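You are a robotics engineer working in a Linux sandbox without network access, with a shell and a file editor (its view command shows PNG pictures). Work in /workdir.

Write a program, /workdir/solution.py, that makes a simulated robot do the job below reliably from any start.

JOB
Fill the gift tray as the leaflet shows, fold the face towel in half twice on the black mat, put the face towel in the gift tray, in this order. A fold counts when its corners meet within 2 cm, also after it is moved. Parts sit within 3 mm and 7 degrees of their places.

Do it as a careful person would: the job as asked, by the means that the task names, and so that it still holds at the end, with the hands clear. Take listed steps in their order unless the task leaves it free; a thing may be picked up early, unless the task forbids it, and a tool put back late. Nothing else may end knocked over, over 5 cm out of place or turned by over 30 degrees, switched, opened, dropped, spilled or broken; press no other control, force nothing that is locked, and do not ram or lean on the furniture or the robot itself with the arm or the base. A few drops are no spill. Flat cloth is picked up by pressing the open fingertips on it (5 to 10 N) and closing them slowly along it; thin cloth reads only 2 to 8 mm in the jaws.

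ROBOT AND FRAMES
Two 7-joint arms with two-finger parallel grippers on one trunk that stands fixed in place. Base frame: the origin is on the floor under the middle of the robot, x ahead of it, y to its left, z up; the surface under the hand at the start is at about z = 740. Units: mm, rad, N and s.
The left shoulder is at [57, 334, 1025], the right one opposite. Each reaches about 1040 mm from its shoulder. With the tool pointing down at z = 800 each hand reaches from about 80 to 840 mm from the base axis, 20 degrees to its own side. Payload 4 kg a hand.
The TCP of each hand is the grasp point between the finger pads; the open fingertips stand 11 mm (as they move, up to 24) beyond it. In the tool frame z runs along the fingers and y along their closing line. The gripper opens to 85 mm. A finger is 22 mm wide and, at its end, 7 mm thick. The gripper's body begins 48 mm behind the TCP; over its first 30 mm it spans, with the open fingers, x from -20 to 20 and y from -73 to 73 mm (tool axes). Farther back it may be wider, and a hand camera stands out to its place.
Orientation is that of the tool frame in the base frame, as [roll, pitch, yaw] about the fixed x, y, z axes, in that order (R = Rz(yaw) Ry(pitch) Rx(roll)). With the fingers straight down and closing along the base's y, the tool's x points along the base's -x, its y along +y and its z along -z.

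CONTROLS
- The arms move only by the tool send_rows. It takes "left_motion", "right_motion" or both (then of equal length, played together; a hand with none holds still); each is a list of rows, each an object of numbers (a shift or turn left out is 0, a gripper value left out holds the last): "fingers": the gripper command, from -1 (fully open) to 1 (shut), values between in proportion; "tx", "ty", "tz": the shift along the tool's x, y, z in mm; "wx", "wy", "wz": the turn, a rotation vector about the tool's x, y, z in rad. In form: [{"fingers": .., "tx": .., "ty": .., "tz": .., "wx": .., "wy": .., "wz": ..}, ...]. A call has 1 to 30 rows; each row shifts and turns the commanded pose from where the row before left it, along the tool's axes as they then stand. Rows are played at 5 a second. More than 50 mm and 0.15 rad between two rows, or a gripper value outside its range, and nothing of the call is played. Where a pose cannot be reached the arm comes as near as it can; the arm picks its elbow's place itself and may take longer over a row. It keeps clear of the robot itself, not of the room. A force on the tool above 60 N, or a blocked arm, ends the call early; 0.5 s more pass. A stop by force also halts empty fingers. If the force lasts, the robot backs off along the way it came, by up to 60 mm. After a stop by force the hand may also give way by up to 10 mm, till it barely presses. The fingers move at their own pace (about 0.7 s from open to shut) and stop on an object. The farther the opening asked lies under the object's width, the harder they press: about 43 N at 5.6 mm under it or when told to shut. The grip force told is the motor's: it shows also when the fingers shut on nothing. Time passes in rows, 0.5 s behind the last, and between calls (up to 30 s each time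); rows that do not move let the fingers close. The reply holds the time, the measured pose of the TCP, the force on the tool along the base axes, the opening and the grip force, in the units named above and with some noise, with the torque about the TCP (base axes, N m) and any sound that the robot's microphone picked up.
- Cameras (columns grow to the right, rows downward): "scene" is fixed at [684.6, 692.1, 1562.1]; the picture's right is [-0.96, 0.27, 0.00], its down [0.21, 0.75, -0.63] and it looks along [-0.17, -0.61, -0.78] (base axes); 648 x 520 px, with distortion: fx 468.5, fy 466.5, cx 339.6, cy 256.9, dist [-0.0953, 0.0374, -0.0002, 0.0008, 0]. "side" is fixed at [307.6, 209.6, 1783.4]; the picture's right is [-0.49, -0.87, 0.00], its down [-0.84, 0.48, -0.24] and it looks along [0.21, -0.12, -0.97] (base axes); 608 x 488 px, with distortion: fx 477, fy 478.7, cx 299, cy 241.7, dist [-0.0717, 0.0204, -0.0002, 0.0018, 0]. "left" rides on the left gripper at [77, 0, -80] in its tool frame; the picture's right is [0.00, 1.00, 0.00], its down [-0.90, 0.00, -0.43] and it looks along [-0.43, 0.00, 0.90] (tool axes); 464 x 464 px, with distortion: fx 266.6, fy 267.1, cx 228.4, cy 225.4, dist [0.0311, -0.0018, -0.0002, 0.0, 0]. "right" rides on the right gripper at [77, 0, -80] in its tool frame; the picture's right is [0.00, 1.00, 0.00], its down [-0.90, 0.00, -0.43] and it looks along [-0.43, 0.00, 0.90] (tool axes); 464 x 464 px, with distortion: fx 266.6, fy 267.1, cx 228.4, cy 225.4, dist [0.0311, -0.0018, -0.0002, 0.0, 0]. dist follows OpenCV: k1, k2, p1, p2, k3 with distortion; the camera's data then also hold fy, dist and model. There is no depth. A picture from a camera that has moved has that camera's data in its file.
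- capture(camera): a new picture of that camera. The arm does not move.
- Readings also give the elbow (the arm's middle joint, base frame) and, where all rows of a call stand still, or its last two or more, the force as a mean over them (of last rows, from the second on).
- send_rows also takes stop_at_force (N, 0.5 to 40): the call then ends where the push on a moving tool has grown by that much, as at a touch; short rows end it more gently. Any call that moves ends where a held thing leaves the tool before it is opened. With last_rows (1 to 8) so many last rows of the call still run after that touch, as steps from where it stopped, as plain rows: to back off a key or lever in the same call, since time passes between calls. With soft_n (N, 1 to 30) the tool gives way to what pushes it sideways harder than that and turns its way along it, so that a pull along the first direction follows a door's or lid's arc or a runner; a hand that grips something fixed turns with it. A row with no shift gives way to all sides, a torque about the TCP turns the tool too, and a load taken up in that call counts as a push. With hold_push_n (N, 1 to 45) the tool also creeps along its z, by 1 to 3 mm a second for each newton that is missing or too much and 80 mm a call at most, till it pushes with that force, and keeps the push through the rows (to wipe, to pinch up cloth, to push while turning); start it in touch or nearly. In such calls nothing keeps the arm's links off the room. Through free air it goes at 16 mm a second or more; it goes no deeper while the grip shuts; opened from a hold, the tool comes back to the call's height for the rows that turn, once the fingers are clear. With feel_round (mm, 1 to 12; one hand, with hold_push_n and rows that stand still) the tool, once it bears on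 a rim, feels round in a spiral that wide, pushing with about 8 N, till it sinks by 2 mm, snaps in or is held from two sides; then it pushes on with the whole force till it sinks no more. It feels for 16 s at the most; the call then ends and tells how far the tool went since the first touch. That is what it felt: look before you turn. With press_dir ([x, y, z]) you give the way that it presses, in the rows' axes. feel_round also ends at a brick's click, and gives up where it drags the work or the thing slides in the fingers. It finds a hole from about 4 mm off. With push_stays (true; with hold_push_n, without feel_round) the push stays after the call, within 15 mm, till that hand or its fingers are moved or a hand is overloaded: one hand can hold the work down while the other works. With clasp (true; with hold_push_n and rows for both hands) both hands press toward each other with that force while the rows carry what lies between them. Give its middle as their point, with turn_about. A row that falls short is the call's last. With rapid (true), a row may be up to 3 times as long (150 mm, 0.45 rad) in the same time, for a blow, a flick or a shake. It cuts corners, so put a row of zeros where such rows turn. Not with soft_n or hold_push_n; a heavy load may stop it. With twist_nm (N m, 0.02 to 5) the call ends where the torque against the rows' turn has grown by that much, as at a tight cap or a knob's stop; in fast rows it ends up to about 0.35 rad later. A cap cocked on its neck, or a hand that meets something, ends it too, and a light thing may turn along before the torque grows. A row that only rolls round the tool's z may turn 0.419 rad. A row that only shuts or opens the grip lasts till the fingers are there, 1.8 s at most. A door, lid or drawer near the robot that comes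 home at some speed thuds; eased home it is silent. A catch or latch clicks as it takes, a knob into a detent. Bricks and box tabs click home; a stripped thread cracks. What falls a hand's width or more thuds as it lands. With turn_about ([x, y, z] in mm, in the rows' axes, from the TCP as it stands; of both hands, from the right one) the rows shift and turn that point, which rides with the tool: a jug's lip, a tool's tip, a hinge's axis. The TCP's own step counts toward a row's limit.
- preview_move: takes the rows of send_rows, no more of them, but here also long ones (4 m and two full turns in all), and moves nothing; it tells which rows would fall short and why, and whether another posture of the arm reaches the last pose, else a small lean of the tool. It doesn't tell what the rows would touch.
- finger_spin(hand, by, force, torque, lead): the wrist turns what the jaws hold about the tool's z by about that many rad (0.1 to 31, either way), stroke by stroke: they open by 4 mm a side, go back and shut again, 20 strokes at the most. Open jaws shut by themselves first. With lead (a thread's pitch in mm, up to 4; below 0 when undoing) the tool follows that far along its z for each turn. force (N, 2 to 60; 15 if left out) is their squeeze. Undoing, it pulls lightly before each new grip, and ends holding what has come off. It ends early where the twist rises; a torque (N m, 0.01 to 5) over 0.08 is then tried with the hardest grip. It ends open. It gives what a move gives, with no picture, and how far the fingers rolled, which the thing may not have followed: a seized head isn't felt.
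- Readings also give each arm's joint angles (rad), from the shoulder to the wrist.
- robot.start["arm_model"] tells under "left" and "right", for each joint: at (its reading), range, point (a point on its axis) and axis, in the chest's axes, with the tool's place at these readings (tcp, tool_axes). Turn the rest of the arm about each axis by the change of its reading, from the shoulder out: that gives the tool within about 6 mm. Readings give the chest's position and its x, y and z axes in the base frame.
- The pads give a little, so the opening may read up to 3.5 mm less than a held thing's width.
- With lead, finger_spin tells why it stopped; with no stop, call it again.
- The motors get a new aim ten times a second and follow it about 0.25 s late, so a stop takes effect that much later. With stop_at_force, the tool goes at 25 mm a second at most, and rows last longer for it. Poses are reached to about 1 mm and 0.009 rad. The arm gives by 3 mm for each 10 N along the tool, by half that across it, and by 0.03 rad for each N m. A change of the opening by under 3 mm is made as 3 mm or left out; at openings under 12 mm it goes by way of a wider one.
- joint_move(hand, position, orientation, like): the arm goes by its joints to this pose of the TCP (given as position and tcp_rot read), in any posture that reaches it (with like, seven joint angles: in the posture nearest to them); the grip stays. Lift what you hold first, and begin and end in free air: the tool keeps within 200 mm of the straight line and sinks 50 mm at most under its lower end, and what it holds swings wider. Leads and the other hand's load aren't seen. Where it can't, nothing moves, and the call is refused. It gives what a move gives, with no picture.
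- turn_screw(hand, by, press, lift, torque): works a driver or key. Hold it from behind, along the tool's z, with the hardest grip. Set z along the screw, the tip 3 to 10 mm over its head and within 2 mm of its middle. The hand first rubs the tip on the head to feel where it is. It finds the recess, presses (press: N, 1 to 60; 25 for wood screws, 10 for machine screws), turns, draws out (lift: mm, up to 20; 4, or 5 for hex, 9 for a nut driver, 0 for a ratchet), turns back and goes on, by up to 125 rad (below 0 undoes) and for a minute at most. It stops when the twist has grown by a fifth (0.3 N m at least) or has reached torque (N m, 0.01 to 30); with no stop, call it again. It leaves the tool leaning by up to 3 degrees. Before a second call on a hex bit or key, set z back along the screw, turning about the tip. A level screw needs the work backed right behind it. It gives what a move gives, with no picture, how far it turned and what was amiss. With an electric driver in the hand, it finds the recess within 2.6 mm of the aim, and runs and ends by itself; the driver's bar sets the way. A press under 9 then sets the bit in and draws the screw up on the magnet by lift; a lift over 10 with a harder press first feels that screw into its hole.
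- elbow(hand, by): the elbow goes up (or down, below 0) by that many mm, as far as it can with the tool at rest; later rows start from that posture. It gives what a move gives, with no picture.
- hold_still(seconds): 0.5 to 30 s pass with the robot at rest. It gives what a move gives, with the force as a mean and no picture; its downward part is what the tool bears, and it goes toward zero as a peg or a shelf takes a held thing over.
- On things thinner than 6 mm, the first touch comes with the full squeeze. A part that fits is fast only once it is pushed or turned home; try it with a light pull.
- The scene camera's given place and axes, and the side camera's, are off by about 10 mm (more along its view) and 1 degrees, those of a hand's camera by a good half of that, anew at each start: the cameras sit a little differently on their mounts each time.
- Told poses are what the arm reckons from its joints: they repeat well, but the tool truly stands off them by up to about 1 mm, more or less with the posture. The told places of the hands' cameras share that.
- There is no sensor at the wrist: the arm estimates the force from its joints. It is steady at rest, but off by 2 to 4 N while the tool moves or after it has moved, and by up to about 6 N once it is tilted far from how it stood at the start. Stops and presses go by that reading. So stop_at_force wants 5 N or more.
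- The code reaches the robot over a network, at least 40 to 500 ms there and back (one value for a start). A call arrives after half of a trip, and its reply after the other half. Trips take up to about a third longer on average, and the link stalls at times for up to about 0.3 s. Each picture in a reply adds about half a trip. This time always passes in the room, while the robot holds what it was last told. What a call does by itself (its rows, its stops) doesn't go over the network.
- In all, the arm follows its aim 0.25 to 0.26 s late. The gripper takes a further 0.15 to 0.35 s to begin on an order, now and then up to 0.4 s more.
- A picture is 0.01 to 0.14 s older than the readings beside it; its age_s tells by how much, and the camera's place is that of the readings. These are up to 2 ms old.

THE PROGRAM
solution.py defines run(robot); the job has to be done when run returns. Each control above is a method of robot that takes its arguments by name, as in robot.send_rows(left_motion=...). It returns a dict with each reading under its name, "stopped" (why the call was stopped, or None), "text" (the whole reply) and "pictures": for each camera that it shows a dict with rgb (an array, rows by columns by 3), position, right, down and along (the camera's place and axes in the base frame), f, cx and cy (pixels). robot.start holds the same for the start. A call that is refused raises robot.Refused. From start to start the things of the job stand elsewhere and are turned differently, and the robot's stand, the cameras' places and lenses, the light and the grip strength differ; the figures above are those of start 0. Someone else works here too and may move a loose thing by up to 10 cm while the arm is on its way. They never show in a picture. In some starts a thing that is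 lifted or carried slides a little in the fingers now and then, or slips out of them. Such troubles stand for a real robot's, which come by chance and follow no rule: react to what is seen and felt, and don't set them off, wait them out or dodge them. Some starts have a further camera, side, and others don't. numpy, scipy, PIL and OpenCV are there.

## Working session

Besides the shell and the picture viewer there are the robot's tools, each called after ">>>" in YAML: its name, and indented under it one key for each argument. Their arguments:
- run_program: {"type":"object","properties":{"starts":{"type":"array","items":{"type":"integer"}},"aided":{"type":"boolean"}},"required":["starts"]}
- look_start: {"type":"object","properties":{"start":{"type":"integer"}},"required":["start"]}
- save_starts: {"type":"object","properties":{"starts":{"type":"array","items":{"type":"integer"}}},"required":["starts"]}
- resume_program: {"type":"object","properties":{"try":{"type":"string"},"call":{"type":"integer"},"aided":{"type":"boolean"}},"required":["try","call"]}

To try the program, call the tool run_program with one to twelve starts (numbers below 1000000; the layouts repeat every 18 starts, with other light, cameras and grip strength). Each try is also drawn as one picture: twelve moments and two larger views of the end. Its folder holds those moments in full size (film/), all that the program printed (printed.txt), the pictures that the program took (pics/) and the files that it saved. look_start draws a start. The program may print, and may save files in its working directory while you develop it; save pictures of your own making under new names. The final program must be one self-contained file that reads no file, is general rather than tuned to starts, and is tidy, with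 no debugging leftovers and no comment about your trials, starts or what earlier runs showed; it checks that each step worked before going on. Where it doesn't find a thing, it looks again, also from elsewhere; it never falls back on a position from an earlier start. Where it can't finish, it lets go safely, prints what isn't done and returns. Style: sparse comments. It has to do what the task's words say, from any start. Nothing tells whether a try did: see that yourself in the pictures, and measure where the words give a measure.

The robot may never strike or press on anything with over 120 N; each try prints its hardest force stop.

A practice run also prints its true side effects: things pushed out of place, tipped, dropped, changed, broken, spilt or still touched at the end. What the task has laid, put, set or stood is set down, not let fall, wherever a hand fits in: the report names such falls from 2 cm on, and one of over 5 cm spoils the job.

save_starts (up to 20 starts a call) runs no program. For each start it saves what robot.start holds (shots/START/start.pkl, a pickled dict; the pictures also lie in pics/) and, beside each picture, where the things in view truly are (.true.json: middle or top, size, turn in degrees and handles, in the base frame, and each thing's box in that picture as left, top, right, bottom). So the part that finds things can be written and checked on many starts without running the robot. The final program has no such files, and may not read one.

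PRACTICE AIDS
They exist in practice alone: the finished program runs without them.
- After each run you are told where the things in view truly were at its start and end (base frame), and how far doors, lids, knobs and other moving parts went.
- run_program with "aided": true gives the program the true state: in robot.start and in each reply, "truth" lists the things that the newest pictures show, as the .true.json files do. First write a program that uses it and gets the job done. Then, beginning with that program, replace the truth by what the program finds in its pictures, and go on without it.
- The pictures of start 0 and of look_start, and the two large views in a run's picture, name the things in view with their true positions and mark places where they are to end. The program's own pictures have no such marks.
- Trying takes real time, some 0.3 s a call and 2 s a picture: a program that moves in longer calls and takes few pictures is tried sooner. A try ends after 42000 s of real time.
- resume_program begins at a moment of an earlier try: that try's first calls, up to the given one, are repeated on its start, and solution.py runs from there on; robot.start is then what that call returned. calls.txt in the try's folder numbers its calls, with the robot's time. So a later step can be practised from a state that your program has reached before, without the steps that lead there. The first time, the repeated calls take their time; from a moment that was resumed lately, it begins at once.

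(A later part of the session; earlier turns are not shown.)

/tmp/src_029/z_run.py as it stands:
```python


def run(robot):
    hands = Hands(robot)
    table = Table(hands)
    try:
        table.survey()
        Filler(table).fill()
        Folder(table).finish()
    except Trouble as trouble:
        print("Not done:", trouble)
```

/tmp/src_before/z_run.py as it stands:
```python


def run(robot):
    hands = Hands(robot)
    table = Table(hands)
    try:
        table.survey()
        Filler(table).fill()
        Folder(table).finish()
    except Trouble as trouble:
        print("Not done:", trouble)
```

```bash
cd /workdir && cat src/i_fold.py src/z_run.py
```

```text
# ---------------------------------------------------------------- folding the towel

HELD_WIDTH = {"left": 130.0, "right": 125.5}    # folded once, as each hand sees it while it holds the edge
LEAD = 11.5         # of the upper layer in the first fold: half of what the inner layers gain in the second
UNROLL = 41.0       # how far beyond the fingers a held edge comes to lie
PINCH_LINE = 52.0   # of the second fold's pinch, from the open side
# After each fold, the lengths and widths that the towel has if its corners meet.
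FOLDED_SIZE = {1: ((345, 374), (117, 130)), 2: ((158, 192), (118, 137))}
FULL_GRIP = 10.5    # the least opening of jaws that have all four layers
CARRY = {"line": 38.0, "opening": 73.0, "push": 10}


def arc(start, end, height):
    return [raised(start + (end - start) * (1 - np.cos(angle)) / 2, height * np.sin(angle))
            for angle in np.linspace(0.5, PI, 8)]


class Folder:
    def __init__(self, table):
        self.table, self.hands, self.cloth = table, table.hands, Cloth(table)
        self.spreader = Spreader(self.cloth)
        self.folds, self.place, self.regripped = 0, None, False

    def finish(self):
        self.table.refresh()
        self.table.cloth = np.zeros((0, 2))
        for _ in range(70):
            try:
                if self.advance():
                    return
            except Trouble as trouble:
                print("face towel:", trouble)
                self.cloth.withdraw()
        raise Trouble("the face towel does not come to lie folded in the tray")

    def advance(self):
        """Take the towel one step on. True once it lies folded in the tray."""
        if self.folds == 0:
            return self.first_fold(self.spreader.spread())
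        if self.folds == 1:
            return self.second_fold(self.inspect("left"))
        self.table.find_tray_again()
        packet = self.inspect("right")
        if box_gap(self.table.tray, TRAY_SIZE, packet.centre) > 0:
            return self.put_in_tray(packet)
        log("   out of bay", box_gap(self.bay(), BAY_SIZE, packet.points).max(), to_local(self.bay(), flat(packet.box(), 750))[:, :2].round().tolist())  #D
        if box_gap(self.bay(), BAY_SIZE, packet.points).max() > 12:
            self.folds = 0
            raise Trouble("it hangs over the tray's rim")
        return True

    def bay(self):
        return np.r_[to_base(self.table.tray, (BAY_X, 0, -BAY_DEPTH)), self.table.tray[3:]]

    def inspect(self, side):
        """The towel's outline, if it is as it should be after the folds made so far."""
        folds, self.folds = self.folds, 0
        for _ in range(2):
            outline = self.cloth.overview(self.place + (40, 0), 1010, 742 + 8 * folds, side)
            near, self.place = norm(outline.centre - self.place) < 40, outline.centre
            if near and outline.seen.all():
                break
        ways, size = outline.axes()
        short, long = ways[np.argsort(size)]
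        length = outline.width(outline.centre, long)
        widths = [outline.width(outline.centre + end * (length / 2 - 35) * long, short) for end in (-1, 1)]
        log(("", "STRIP", "PACKET")[folds], size, length, np.array(widths), outline.area / np.prod(size), layers(folds, outline))  #D
        (shortest, longest), (narrowest, widest) = FOLDED_SIZE[folds]
        if not (shortest < length < longest and all(narrowest < width < widest for width in widths)
                and outline.area > 0.87 * np.prod(size)):
            raise Trouble("its corners do not meet")
        self.folds = folds
        return outline

    def creep(self, sides, back, miss_of):
        """Bring the held edge on until it is where it belongs, or comes no nearer."""
        misses = np.nan_to_num([miss_of(side) for side in sides])
        for _ in range(3):
            log("   creep", misses, *[self.hands.pose(side)[:2] for side in sides], towel_truth())  #D
            if misses.max() < 3.5:
                return
            here = {side: self.hands.pose(side) for side in sides}
            there = {side: shifted(here[side], -miss * back) for side, miss in zip(sides, np.clip(misses, 0, 30))}
            self.cloth.sweep([{side: raised((here[side] + there[side]) / 2, 16) for side in sides}, there], 8)
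            seen = np.array([miss_of(side) for side in sides])
            misses = np.where(np.isnan(seen), misses / 2, seen * (seen < 0.7 * misses))

    def first_fold(self, outline):
        """Bring the far corners onto the near ones."""
        cloth, hands = self.cloth, self.hands
        (back, left), _ = outline.axes()
        note_order()  #D
        for side, xy in zip(SIDES, outline.box()[[2, 1]]):
            cloth.take_corner(side, outline.corner_near(xy, 22), -SIGN[side] * left)
        left = unit(hands.pose("left")[:2] - hands.pose("right")[:2])
        back = -across(left)
        taut = {side: shifted(at_height(hands.pose(side), PINCH_Z + 13), 10 * back) for side in SIDES}
        cloth.move(taut, 8)
        cloth.move({side: arc(q, shifted(q, (UNROLL + 42 - TOWEL_SHORT) * back - LEAD * left), 78) for side, q in taut.items()}, 15)

        def miss(side):
            line = hands.pose(side)[:2] - 18 * SIGN[side] * left
            return 2 * (cloth.outline(side, self.table.floor_at(line) + 4).width(line, back) - HELD_WIDTH[side])

        self.creep(SIDES, back, miss)
        self.folds, self.place = 1, (hands.pose("left")[:2] + hands.pose("right")[:2]) / 2 + 25 * back
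        log("folding", hands.pose("left")[:3], hands.pose("right")[:3])  #D
        cloth.release(*SIDES)

    def second_fold(self, strip):
        """Bring the left end onto the right one."""
        cloth, hands = self.cloth, self.hands
        (back, left), _ = strip.axes()
        lower, upper = (strip.square_corner(xy, (way, -back)) for xy, way in zip(strip.box()[[0, 3]], (-left, left)))
        cloth.pinch("left", Pinch(upper + PINCH_LINE * back - 16 * left, -back, 44.0, 2, -0.1 * left))
        log("   ends", lower, upper, towel_truth())  #D

        # Drawing it a little to the left leaves room for a hand between it and the gifts.
        room = min(part.gap(q, flat(lower + 40 * back + 14 * left, q[2] + 20)) for part, q in self.table.places.items())
        pull = np.clip(80 - room, 4, 30) * left
        start, lower = shifted(raised(hands.pose("left"), 8), pull), lower + 14 * left + pull

        def path():
            return arc(start, pose(lower + PINCH_LINE * back + (UNROLL + 13) * left, PINCH_Z + 26, start[3]), 108)

        def miss(side):
            return cloth.outline(side, 749).reach(hands.pose(side)[:2] - 20 * heading(start[3]), -left) - UNROLL - 5

        self.folds = 0
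        cloth.move({"left": [start] + path()[:5]}, 18)
        guess = lower  #D
        lower = cloth.outline("left").square_corner(lower, (-left, -back))
        log("   lower corner", guess, lower, towel_truth())  #D
        cloth.move({"left": path()[5:]}, 15)
        self.creep(["left"], left, miss)
        log("folding", hands.pose("left")[:3])  #D
        self.folds, self.place = 2, hands.pose("left")[:2] + 50 * left + 12 * back
        cloth.release("left", towards=-left)

    def over_bay(self, turn, ahead=0.0, height=0.0, tilt=0.0):
        """The right hand's pose over where the towel's corners are to lie, turned by `turn` from the tray."""
        bay = self.bay()
        way = bay[3] - (64 - CARRY["line"]) / 310
        place = to_base(bay, (-75 + CARRY["opening"] / 2, 60 - CARRY["line"], height + 32))
        near = azimuth("right", bay) - np.mean(WRIST_TURN)
        return pose(place[:2] + ahead * heading(way), place[2], near + wrap(way + turn - near), tilt * heading(way))

    def put_in_tray(self, packet):
        """Take the towel by its four corners and lay it in the bay, the closed end towards the gifts."""
        cloth, hands, table = self.cloth, self.hands, self.table
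        (back, left), _ = packet.axes()
        corner = packet.square_corner(packet.box()[0], (-left, -back))
        pinch = Pinch(corner + CARRY["line"] * back + (CARRY["opening"] / 2 - 8) * left, -back, CARRY["opening"], 4, 16.8 / CARRY["opening"] * left, CARRY["push"])

        def awkward(q):
            laid = self.over_bay(q[3] - angle_of(left))
            roll = abs(laid[3] - azimuth("right", laid) + np.mean(WRIST_TURN))
            return 100 * max(roll - 2.3, 0) + max(8 - table.border_gap(to_base(laid, gripper_points(60))).min(), 0)

        q = cheapest((cost + awkward(q), q) for cost, q in cloth.pinch_poses("right", pinch))[1]
        self.folds, turn = 0, q[3] - angle_of(left)
        cloth.pinch("right", pinch, q)
        log("   pinched", towel_truth(hands) and layers())  #D
        start = hands.pose("right")
        cloth.move({"right": raised(start, 30)}, 8)
        log("   lifted", hands.width("right"), CARRY)  #D
        self.regripped = hands.width("right") < FULL_GRIP and not self.regripped
        if self.regripped:
            cloth.move({"right": raised(start, 4)}, 8)
            cloth.release_stack("right", left)
            self.folds = 2
            return
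        cloth.move({"right": [shifted(raised(start, 136 * np.sin(angle)), 95 * (1 - np.cos(angle)) * left)
                              for angle in (0.4, 0.8, 1.2)] + [shifted(raised(start, 260), 110 * left)]}, 20)
        for stop in ((110, 260, 0.2), (30, 300), (-50, 300)):
            cloth.move({"right": self.over_bay(turn, *stop)}, 25, slack=80)
            if table.follow_tray(cloth.look_past("right"), least_share=0.48):
                break
        else:
            raise Trouble("the tray is not where it was")
        log("   hanging", hands.width("right"), layers())  #D
        way = ((110, 260, 0.2), (134, 158, 0.2), (95, 124, 0.2), (52, 82, 0.2), (14, 40, 0.05), (0, 18, 0.05))
        cloth.move({"right": [self.over_bay(turn, *stop) for stop in way]}, 14)
        cloth.move({"right": self.over_bay(turn, 0, -12, 0.05)}, 4, stop_at_force=5)
        log("   laid", hands.pose("right") - self.over_bay(turn), hands.width("right"), towel_truth(hands) and layers())  #D
        cloth.release_stack("right", heading(self.bay()[3]))
        self.folds, self.place = 2, self.bay()[:2]


def run(robot):
    table = Table(Hands(robot))
    filler, folder = Filler(table), Folder(table)
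    steps = [("find the mat and the gift tray", table.survey),
             ("fill the gift tray", filler.fill),
             ("fold the face towel twice and put it in the gift tray", folder.finish),
             ("see that the gifts still sit in their pockets", filler.fill)]
    for done, (_, step) in enumerate(steps):
        try:
            step()
        except Trouble as trouble:
            table.hands.let_go()
            print(f"Stopped: {trouble}. Not done: {'; '.join(name for name, _ in steps[done:])}.")
            return
    print("Done.")
```

```bash
cd /workdir && cat src/g_cloth.py src/h_towel.py
```

```text
# ---------------------------------------------------------------- the towel in pictures

TOWEL_SHORT, TOWEL_LONG = 250.0, 350.0
CLOTH_Z = 746.0


@dataclass(frozen=True)
class Corner:
    place: np.ndarray
    inward: np.ndarray
    flaw: float     # 0 for a sharp right angle with straight sides, over 4 for a poor one
    angle: float = PI / 2
    held_by: str = None


def towel_image(view):
    """0 to 1: how much of each pixel is towel."""
    yellow, chroma = view.tint(*TOWEL_TINT), view.sat * view.val
    usual = np.median(chroma[yellow > 0.9]) if (yellow > 0.9).any() else 1.0
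    not_wood = band(1 - view.rgb[..., 2] / (view.rgb[..., 1] + 1e-3), 0.32, 9, 0.06)
    return band(view.hue, *TOWEL_TINT[:2], 4) * np.minimum(chroma / min(0.8 * usual, 0.3), not_wood)


class Outline:
    """The towel's outline on the plane at z, counterclockwise, a point to every 2 mm."""

    def __init__(self, view, centre, z=CLOTH_Z):
        self.view, self.z = view, z
        grid = Grid(np.subtract(centre, 400), np.add(centre, 400), 1.6)
        towel, seen = grid.plan([view], towel_image, z)
        contours = cv2.findContours((towel > 0.5).astype(np.uint8), cv2.RETR_EXTERNAL, cv2.CHAIN_APPROX_NONE)[0]
        cells = max(contours, key=cv2.contourArea, default=np.zeros((1, 1, 2), np.int32))
        self.area = cv2.contourArea(cells) * grid.cell ** 2
        if self.area < 2500:
            raise Unseen("it is not to be seen")
        cells = cells[::-1 if cv2.contourArea(cells, True) < 0 else 1, 0]
        ring = gaussian_filter1d(grid.low + cells * grid.cell, 1.2, axis=0, mode="wrap")
        run = np.r_[0, np.cumsum(norm(np.diff(ring, axis=0)))]
        self.points = np.stack([np.interp(np.arange(0, run[-1], 2.0), run, column) for column in ring.T], -1)
        seen = cv2.erode(seen.astype(np.uint8), np.ones((5, 5)))
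        self.seen = sample(seen.astype(np.float32), grid.cells(self.points)) > 0.99
        self.centre = self.points.mean(0)

    def corners(self):
        points, count = self.points, len(self.points)
        back, ahead = (unit(np.roll(points, shift, 0) - points) for shift in (9, -9))
        sharpness = np.where(np.sum(across(ahead) * back, 1) > 0, np.sum(back * ahead, 1), -1)
        found = []
        for i in np.flatnonzero((sharpness == maximum_filter1d(sharpness, 17, mode="wrap")) & (sharpness > -0.75)):
            arms = [(i + sense * np.arange(4, 21)) % count for sense in (-1, 1)]
            if not self.seen[i]:
                continue
            middles = [points[arm].mean(0) for arm in arms]
            ways = [unit(points[arm[9:]].mean(0) - points[arm[:8]].mean(0)) for arm in arms]
            bent = sum(np.std(points[arm] @ across(way)) for arm, way in zip(arms, ways))
            angle = np.arccos(np.clip(ways[0] @ ways[1], -1, 1))
            normals = across(np.array(ways))
            meet = np.linalg.lstsq(normals, np.sum(normals * middles, 1), rcond=0.1)[0]
            blunt = norm(meet - points[i])
            inward = unit(middles[0] + middles[1] - 2 * points[i]) if blunt > 6 else unit(ways[0] + ways[1])
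            found.append(Corner(meet if blunt < 6 else points[i] - inward, inward,
                                abs(angle - PI / 2) / 0.17 + bent / 0.7 + max(blunt - 2, 0) / 1.5, angle))
        return sorted(found, key=lambda corner: corner.flaw)

    def corner_near(self, xy, within):
        near = [corner for corner in self.corners() if norm(corner.place - xy) < within]
        return min(near, key=lambda corner: corner.flaw + norm(corner.place - xy) * 4 / within, default=None)

    def edge_share(self, start, end):
        """How much of the way between two places runs along an edge of the cloth that is in view."""
        way = unit(end - start)
        along, aside = np.arange(40, norm(end - start) - 40, 3.0), np.arange(-16, 16.1, 1.0)
        uv = self.view.project(flat(start + along[:, None, None] * way + aside[:, None] * across(way), self.z + 3))
        shade = gaussian_filter1d(np.log(sample(self.view.rgb, uv).sum(-1) + 0.1), 1.5, axis=0)
        slope = np.abs(shade[:, 3:] - shade[:, :-3])
        seen = sample(self.view.clear, uv).min(1) > 0.99
        total = 0 * slope[0]
        for row in np.minimum(slope[seen] / 0.1, 1):
            total = np.maximum(total, maximum_filter1d(total, 3) - 0.3) + row
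        return total.max() / max(seen.sum(), 40)

    def box(self):
        """The four corners of the smallest rectangle round it: near right, far right, far left, near left."""
        corners = cv2.boxPoints(cv2.minAreaRect(self.points.astype(np.float32))).astype(float)
        return corners[np.argsort(angle_of(corners - corners.mean(0)))]

    def axes(self):
        """The directions of its box, away from the robot and to the left, and its size along them."""
        box = self.box()
        sides = np.array([box[1] - box[0], box[3] - box[0]])
        return unit(sides), norm(sides)

    def reach(self, origin, way, within=12.0):
        """How far the cloth reaches from a place in a direction; NaN if its edge there is not in view."""
        offsets = self.points[self.seen] - origin
        ahead = offsets[np.abs(offsets @ across(way)) < within] @ way
        ahead = ahead[ahead > max(ahead.max(initial=0) - 8, 10)]
        return np.median(ahead) if len(ahead) > 3 else np.nan

    def width(self, origin, way):
        return self.reach(origin, way) + self.reach(origin, -way)

    def square_corner(self, near, ways):
        """Where two edges meet near a place, given the directions in which they face."""
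        inside = near - 36 * np.sum(ways, 0)
        misses = np.nan_to_num([self.reach(inside, way, 14) - 36 for way in ways])
        return near + (misses * (np.abs(misses) < 25)) @ np.array(ways)


# ---------------------------------------------------------------- holding cloth

PINCH_Z = 768.5     # of the TCP, with the fingertips on one layer
HANG_Z = 1190.0
DEPTH = 14.0        # of a pinch from the edge that the jaws close across
INSET = 20.0        # of a pinch from the corner


@dataclass(frozen=True)
class Pinch:
    place: np.ndarray
    ridge: np.ndarray       # the jaws close across this direction
    opening: float = 36.0
    layers: int = 1
    tilt: tuple = (0.0, 0.0)
    push: float = 7.0


def corner_pinches(corner):
    """The ways to take a corner: across either of its edges, or across its tip if that is folded."""
    if corner.angle < 1.15:
        return [Pinch(corner.place + 30 * corner.inward, corner.inward, 44.0)]
    ridges = {sense: heading(angle_of(corner.inward) + sense * min(corner.angle, 2.0) / 2) for sense in (1, -1)}
    return [Pinch(corner.place + INSET * ridge - sense * DEPTH * across(ridge), ridge) for sense, ridge in ridges.items()]


class Cloth:
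    """Looking at the towel, and taking, moving and letting go of it."""

    def __init__(self, table):
        self.table, self.hands = table, table.hands
        self.trail = {}     # for each hand that holds cloth, the angle from its yaw to where the cloth runs
        self.released = None

    def outline(self, side, z=CLOTH_Z):
        hidden = [part.hull(q) for part, q in self.table.places.items()]
        hidden += [to_base(self.hands.pose(other), gripper_points(10)[:-24]) for other in self.trail if other != side]
        return Outline(self.hands.look(side).without(hidden), self.hands.pose(side)[:2], z)

    def look_past(self, side):
        """A view without the cloth that this hand holds."""
        view = self.hands.look(side)
        towel = cv2.erode((towel_image(view) > 0.3).astype(np.uint8), np.ones((5, 5)))
        view.clear[cv2.dilate(towel, np.ones((13, 13))) > 0] = 0
        return view

    def overview(self, xy, height=1140.0, z=CLOTH_Z, side="left"):
        """The outline from a hand that goes over xy."""
        goal = self.table.outlook(side, xy, height)
        if not self.trail:
            self.table.make_room(side, goal, xy - (0, 100 * SIGN[side]))
        self.hands.travel({side: goal}, OVER_Z, {side: OPEN}, 80)
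        outline = self.outline(side, z)
        log("overview", outline.area, outline.box().round().astype(int).tolist(), outline.corners()[:5], towel_truth())  #D
        return outline

    def find(self, xy):
        """The whole outline of the towel, which was last near xy."""
        mat = self.table.mat[:2]
        for place in (xy, mat - (0, 250), mat + (0, 250), mat + (130, 0), mat - (130, 0)):
            try:
                outline = self.overview(place - (35, 0), side=self.nearer_hand(place))
                if outline.seen.all():
                    return outline
                return self.overview(outline.centre - (35, 0), 1180, side=self.nearer_hand(outline.centre))
            except Unseen:
                continue
        raise Unseen("it is not to be seen")

    def nearer_hand(self, xy):
        return "left" if xy[1] > self.table.mat[1] - 90 else "right"

    def pinch_poses(self, side, pinch):
        """(cost, pose) for each way to make a pinch; the camera is best over the ridge."""
        for yaw in wrist_yaws(side, pinch.place, angle_of(pinch.ridge), PI):
            q = leaned(side, pose(pinch.place, PINCH_Z + self.table.floor_at(pinch.place) - MAT_Z, yaw, pinch.tilt))
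            q[:2] -= 22 * q[4:]
            gap = self.table.gap(to_base(q, gripper_points(pinch.opening))).min()
            uneven = abs((q[4:] - pinch.tilt) @ across(pinch.ridge))
            lean = norm(q[4:] - pinch.tilt)
            yield max(8 - gap, 0) + 3 * (heading(yaw) @ pinch.ridge > 0) + 30 * uneven + 40 * lean ** 2, q

    def pinch_pose(self, side, pinch):
        return cheapest(self.pinch_poses(side, pinch))

    def pinch(self, side, pinch, q=None):
        hands, q = self.hands, self.pinch_pose(side, pinch)[1] if q is None else q
        hands.travel({side: raised(q, 16 + 8 * pinch.layers)}, 880, {side: pinch.opening})
        self.trail[side] = wrap(angle_of(pinch.ridge) - q[3])
        if not hands.move({side: raised(q, -14)}, step=4, stop_at_force=5):
            raise Trouble("the fingers found no towel")
        touch = hands.pose(side)  #D
        widths = np.linspace(hands.width(side), 0, int(pinch.opening / 3.6) + 1)[1:]
        if pinch.layers > 2:
            widths = np.r_[[pinch.opening] * 7, widths, [0] * 3]
        hands.play({side: [hands.pose(side)] * len(widths)}, {side: widths}, hold_push_n=pinch.push)
        log("   pinch", side, touch[:3], touch[4:], hands.pose(side)[2], "w", hands.width(side), hands.read(side, "grip_force"), "gap", self.table.gap(to_base(q, gripper_points(pinch.opening))).min())  #D
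        if hands.width(side) < 1.5:
            raise Trouble("the fingers did not get hold of the towel")

    def corner_pinch(self, side, corner, along):
        """(cost, pinch) for a corner; `along` is the edge to be held, or None."""
        options = []
        for pinch in corner_pinches(corner):
            off = 0 if along is None else np.arccos(np.clip(pinch.ridge @ along, -1, 1))
            if along is not None and off < 0.25 and corner.angle > 1.15:
                pinch = replace(pinch, ridge=along)
            liked = pinch.ridge @ (0, -SIGN[side])
            options.append((self.pinch_pose(side, pinch)[0] + 40 * off - liked, pinch))
        return cheapest(options)

    def take_corner(self, side, corner, along=None):
        """Look at a corner from close by, and pinch it."""
        q = self.pinch_pose(side, self.corner_pinch(side, corner, along)[1])[1]
        self.hands.travel({side: at_height(q, 880)}, 880, {side: OPEN})
        close = self.outline(side).corner_near(corner.place, 35)
        log("corner", side, corner, close, corner_truth(close or corner))  #D
        if close is None:
            raise Trouble("the towel's corner is not where it was")
        self.pinch(side, self.corner_pinch(side, close, along)[1])
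        self.trail[side] = wrap(angle_of(close.inward if along is None else along) - self.hands.pose(side)[3])

    def holding(self, side, xy, z, inward):
        """The pose that holds the cloth at xy with the cloth leaving the fingers in that direction."""
        near = self.hands.pose(side)[3] if len(self.trail) > 1 else azimuth(side, xy) + SIGN[side] * np.mean(WRIST_TURN)
        q = pose(xy, z, nearest_yaw(side, xy, near + wrap(angle_of(np.asarray(inward, float)) - self.trail[side] - near)))
        while q[2] < OVER_Z and self.table.gap(to_base(leaned(side, q), gripper_points(45))).min() < 5:
            q = raised(q, 5)
        return q

    def both(self, centre, span, z):
        """Poses for both hands side by side, with the cloth running from one to the other."""
        return {side: self.holding(side, np.add(centre, (0, SIGN[side] * span / 2)), z, (0, -SIGN[side]))
                for side in SIDES}

    def span(self):
        return norm(self.hands.pose("left")[:3] - self.hands.pose("right")[:3])

    def move(self, goals, step=30.0, **options):
        touched = self.hands.move(goals, step=step, **options)
        if any(self.hands.width(side) < 1.5 for side in self.trail):
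            raise Slip("it slipped out of the fingers")
        return touched

    def sweep(self, stops, step=25.0):
        self.move({side: [stop[side] for stop in stops] for side in stops[0]}, step)

    def release(self, *sides, towards=(0.0, 0.0)):
        """Open the fingers. With `towards` the hands move that way, so that no finger pushes the cloth back."""
        hands = self.hands
        for side in sides:
            self.trail.pop(side, None)
        self.released = hands.pose(*sides)[:2] if len(sides) == 1 else None
        shares = np.arange(1, 10) / 9
        hands.play({side: [shifted(hands.pose(side), 24 * share * np.asarray(towards)) for share in shares] for side in sides},
                   {side: hands.width(side) + 40 * shares for side in sides})
        hands.move({side: shifted(raised(hands.pose(side), 36), 20 * np.asarray(towards)) for side in sides}, step=10)
        hands.move({side: raised(hands.pose(side), 80) for side in sides})

    def release_stack(self, side, inward):
        """Let go of several layers: the inner finger pins them down while the outer one moves away."""
        hands = self.hands
        hands.play({side: [hands.pose(side)] * 7}, hold_push_n=7)
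        log("   pressed", hands.pose(side), hands.width(side), hands.read(side, "ft_force"))  #D
        del self.trail[side]
        q, widths = hands.pose(side), np.linspace(hands.width(side), CARRY["opening"], 15)
        sense = np.sign(turn_of(q)[:2, 1] @ inward)
        tips = to_base(q, np.stack([0 * widths, sense * widths / 2, -tip_length(widths)], -1))
        hands.play({side: [q + np.r_[tips[0] - tip, 0, 0, 0] for tip in tips[1:]]}, {side: widths[1:]}, hold_push_n=6)
        hands.move({side: raised(hands.pose(side), 32)}, step=8)
        hands.move({side: raised(hands.pose(side), 80)})

    def let_go(self):
        """Lay down on the mat what the hands still hold, and lift them."""
        hands, centre = self.hands, self.table.mat[:2] + (0, 90)
        for side in [side for side in self.trail if hands.width(side) < 1.5]:
            self.release(side)
        if any(hands.pose(side)[2] > 880 for side in self.trail):
            stops = [(centre + (90, 0), max(hands.pose(side)[2] for side in self.trail)), (centre - (140, 0), PINCH_Z + 28)]
            if len(self.trail) > 1:
                self.sweep([self.both(xy, self.span(), z) for xy, z in stops])
            else:
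                side, = self.trail
                self.table.make_room(side, centre)
                self.sweep([{side: self.holding(side, xy, z, (1, 0))} for xy, z in stops])
        if self.trail:
            self.release(*self.trail)

    def withdraw(self):
        with suppress(Trouble):
            insist(self.let_go)
        self.hands.let_go()
        self.trail.clear()


# ---------------------------------------------------------------- spreading the towel out

class Spreader:
    def __init__(self, cloth):
        self.cloth, self.table, self.hands = cloth, cloth.table, cloth.hands
        self.tried = []

    def tries_at(self, xy):
        return sum(norm(xy - place) < 20 for place in self.tried[-3:])

    def right_edge(self):
        """The least y at which the towel and the hands keep clear of the tray."""
        table = self.table
        tray = to_base(table.tray, flat(rectangle(TRAY_SIZE, inset=0)[0]))[:, 1].max()
        parts = max([part.hull(table.pocket(part))[:, 1].max() for part in table.filled], default=-np.inf)
        return max(table.mat[1] - TOWEL_LONG / 2, tray + 24, parts + 44)

    def middle(self):
        return np.array([self.table.mat[0], self.right_edge() + TOWEL_LONG / 2])

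    def is_spread(self, outline):
        corners = [outline.corner_near(xy, 22) for xy in outline.box()]
        if any(corner is None for corner in corners):
            return False
        places = np.array([corner.place for corner in corners])
        misses = norm(places - np.roll(places, -1, 0)) - [TOWEL_SHORT, TOWEL_LONG] * 2
        log("   flat?", corners, misses, outline.area / (TOWEL_LONG * TOWEL_SHORT), places.mean(0) - self.middle())  #D
        return (np.abs(misses).max() < 14 and max(corner.flaw for corner in corners) < 9
                and outline.area > 0.96 * TOWEL_LONG * TOWEL_SHORT and abs(outline.axes()[0][0, 1]) < 0.2
                and norm(places.mean(0) - self.middle()) < 55)

    def spread(self):
        """Bring the towel to lie flat on the mat, a long side towards the robot, and return its outline."""
        for attempt in range(12):
            outline = self.cloth.find(self.middle())
            if self.is_spread(outline):
                return outline
            if box_gap(self.table.mat, MAT_SIZE, outline.centre) > 30 or outline.centre[1] < self.right_edge():
                self.fetch(outline)
            elif corners := self.long_side(outline, 8 + 2 * attempt) or self.long_side(self.lay_diagonal(outline), 14):
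                self.tried += [corner.place for corner in corners.values()]
                self.lay_flat(corners)
            self.cloth.let_go()
        raise Trouble("it does not come to lie flat")

    def fetch(self, outline):
        """Take the towel anywhere and lift it over the mat."""
        cloth = self.cloth
        places = [xy for xy in Grid(outline.centre - 120, outline.centre + 120, 30).xy.reshape(-1, 2)
                  if cv2.pointPolygonTest(outline.points.astype(np.float32), xy.tolist(), True) > 20]
        pinches = [Pinch(xy, heading(angle), 56.0, 8) for xy in places + [outline.centre] for angle in (0, 0.8, 1.6, 2.4)]
        side, pinch = min(product(SIDES, pinches),
                          key=lambda option: cloth.pinch_pose(*option)[0] + 10 * self.tries_at(option[1].place))
        self.tried.append(pinch.place)
        self.table.make_room(side, pinch.place, self.middle())
        cloth.pinch(side, pinch)
        cloth.move({side: at_height(self.hands.pose(side), 1130)}, slack=80)

    def loose_corner(self, outline):
        """The corner that is likeliest to be one of the towel's own, and has not just been tried."""
        def cost(corner):
            hung = 0 if self.cloth.released is None else norm(corner.place - self.cloth.released)
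            return (corner.flaw - norm(corner.place - outline.centre) / 12 - hung / 25 + 6 * self.tries_at(corner.place)
                    + self.cloth.corner_pinch("left", corner, None)[0] / 2)

        corner = min(outline.corners(), key=cost, default=None)
        if corner is None:
            raise Trouble("it shows no corner")
        self.tried.append(corner.place)
        return corner

    def trail_out(self):
        """Hang the towel from the left hand and draw it along the table.

        Returns the corner at its tail or None, and whether it is long enough to be held by the opposite one.
        """
        cloth, table, way = self.cloth, self.table, unit((-0.35, 1))
        start = np.array([table.mat[0] + 25, max(self.right_edge() + 10, table.mat[1] - 60)])
        table.make_room("left", start)
        cloth.move({"left": [raised(self.hands.pose("left"), 60), cloth.holding("left", start, HANG_Z, -way)]})
        cloth.move({"left": cloth.holding("left", start + 400 * way, 965, -way)}, 22)
        self.hands.travel({"right": table.outlook("right", start + 70 * way, 960)}, 960, {"right": OPEN}, 80)
        try:
            outline = cloth.outline("right")
        except Unseen:
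            return None, False
        tip = outline.points[np.argmin(outline.points @ way)]
        log("tail", tip, (tip - start) @ way, outline.corner_near(tip, 25), towel_truth())  #D
        return outline.corner_near(tip, 25), (tip - start) @ way < 128

    def lay_diagonal(self, outline):
        """Get hold of two opposite corners and lay the towel down between them; the right hand keeps its hold."""
        cloth, table, hands = self.cloth, self.table, self.hands
        corner = self.loose_corner(outline)
        for _ in range(5):
            table.make_room("left", corner.place)
            cloth.take_corner("left", corner)
            corner, opposite = self.trail_out()
            if corner and opposite:
                break
            if corner:
                cloth.move({"left": at_height(hands.pose("left") - [0, 40, 0, 0, 0, 0], PINCH_Z + 45)}, 22)
            cloth.let_go()
            corner = corner or self.loose_corner(cloth.find(self.middle()))
        else:
            raise Trouble("its corners do not come apart")
        cloth.take_corner("right", corner)
        span = np.hypot(TOWEL_LONG, TOWEL_SHORT) - 2 * np.hypot(INSET, DEPTH)
        y = min(self.right_edge() + 34 + span, table.mat[1] + 305) - span / 2
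        front, middle, back = (np.array([table.mat[0] + x, y]) for x in (-175, -35, 115))
        cloth.move({"right": raised(hands.pose("right"), 40)})
        cloth.sweep([cloth.both(middle, span - 70, 1010)])
        cloth.move(cloth.both(middle, span, 1010), 4, stop_at_force=6)
        span = cloth.span()
        log("diagonal", span, *[hands.read(side, "ft_force") for side in SIDES], towel_truth(hands))  #D
        cloth.sweep([cloth.both(front, span, 1000), cloth.both(back, span, PINCH_Z + 8)])
        cloth.release("left")
        return cloth.overview(back + (-140, 60), 1060)

    def long_side(self, outline, worst_flaw):
        """For each hand a corner of a long side that nothing covers, or None."""
        corners = [corner for corner in outline.corners() if corner.flaw < worst_flaw]
        for side, trail in self.cloth.trail.items():
            q = self.hands.pose(side)
            corners.append(Corner(q[:2] - INSET * heading(q[3] + trail), heading(q[3] + trail), 0.0, held_by=side))
        options = []
        for left, right in permutations(corners, 2):
            way = left.place - right.place
            off = abs(norm(way) - TOWEL_LONG + 20 * bool(right.held_by))
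            again = self.tries_at(left.place) and self.tries_at(right.place) and not right.held_by
            if way[1] > 150 and off < (45 if right.held_by else 28) and not again:
                share = outline.edge_share(left.place, right.place)
                log("   side", left, right, off, share)  #D
                if share > 0.7:
                    options.append(((left.flaw + right.flaw) / 60 + off / 150 - share, {"left": left, "right": right}))
        return cheapest(options)[1]

    def lay_flat(self, corners):
        """Take a long side by its corners and draw the towel out on the mat towards the robot."""
        cloth, hands, middle = self.cloth, self.hands, self.middle()
        if "right" in cloth.trail and not corners["right"].held_by:
            cloth.release("right")
        for side in SIDES:
            if side not in cloth.trail:
                cloth.take_corner(side, corners[side], unit(corners[OTHER[side]].place - corners[side].place))
        cloth.move({side: raised(hands.pose(side), 50) for side in SIDES})
        cloth.sweep([cloth.both(middle + (100, 0), 280, 1050)])
        cloth.move(cloth.both(middle + (100, 0), TOWEL_LONG - 2 * INSET + 2, 1050), 4, stop_at_force=6)
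        span = cloth.span()
        log("edge", span, *[hands.read(side, "ft_force") for side in SIDES], towel_truth(hands))  #D
        cloth.sweep([cloth.both(middle + (x, 0), span, z) for x, z in ((165, 1010), (-85, 800), (-115, PINCH_Z + 5))])
        cloth.release(*SIDES)
```

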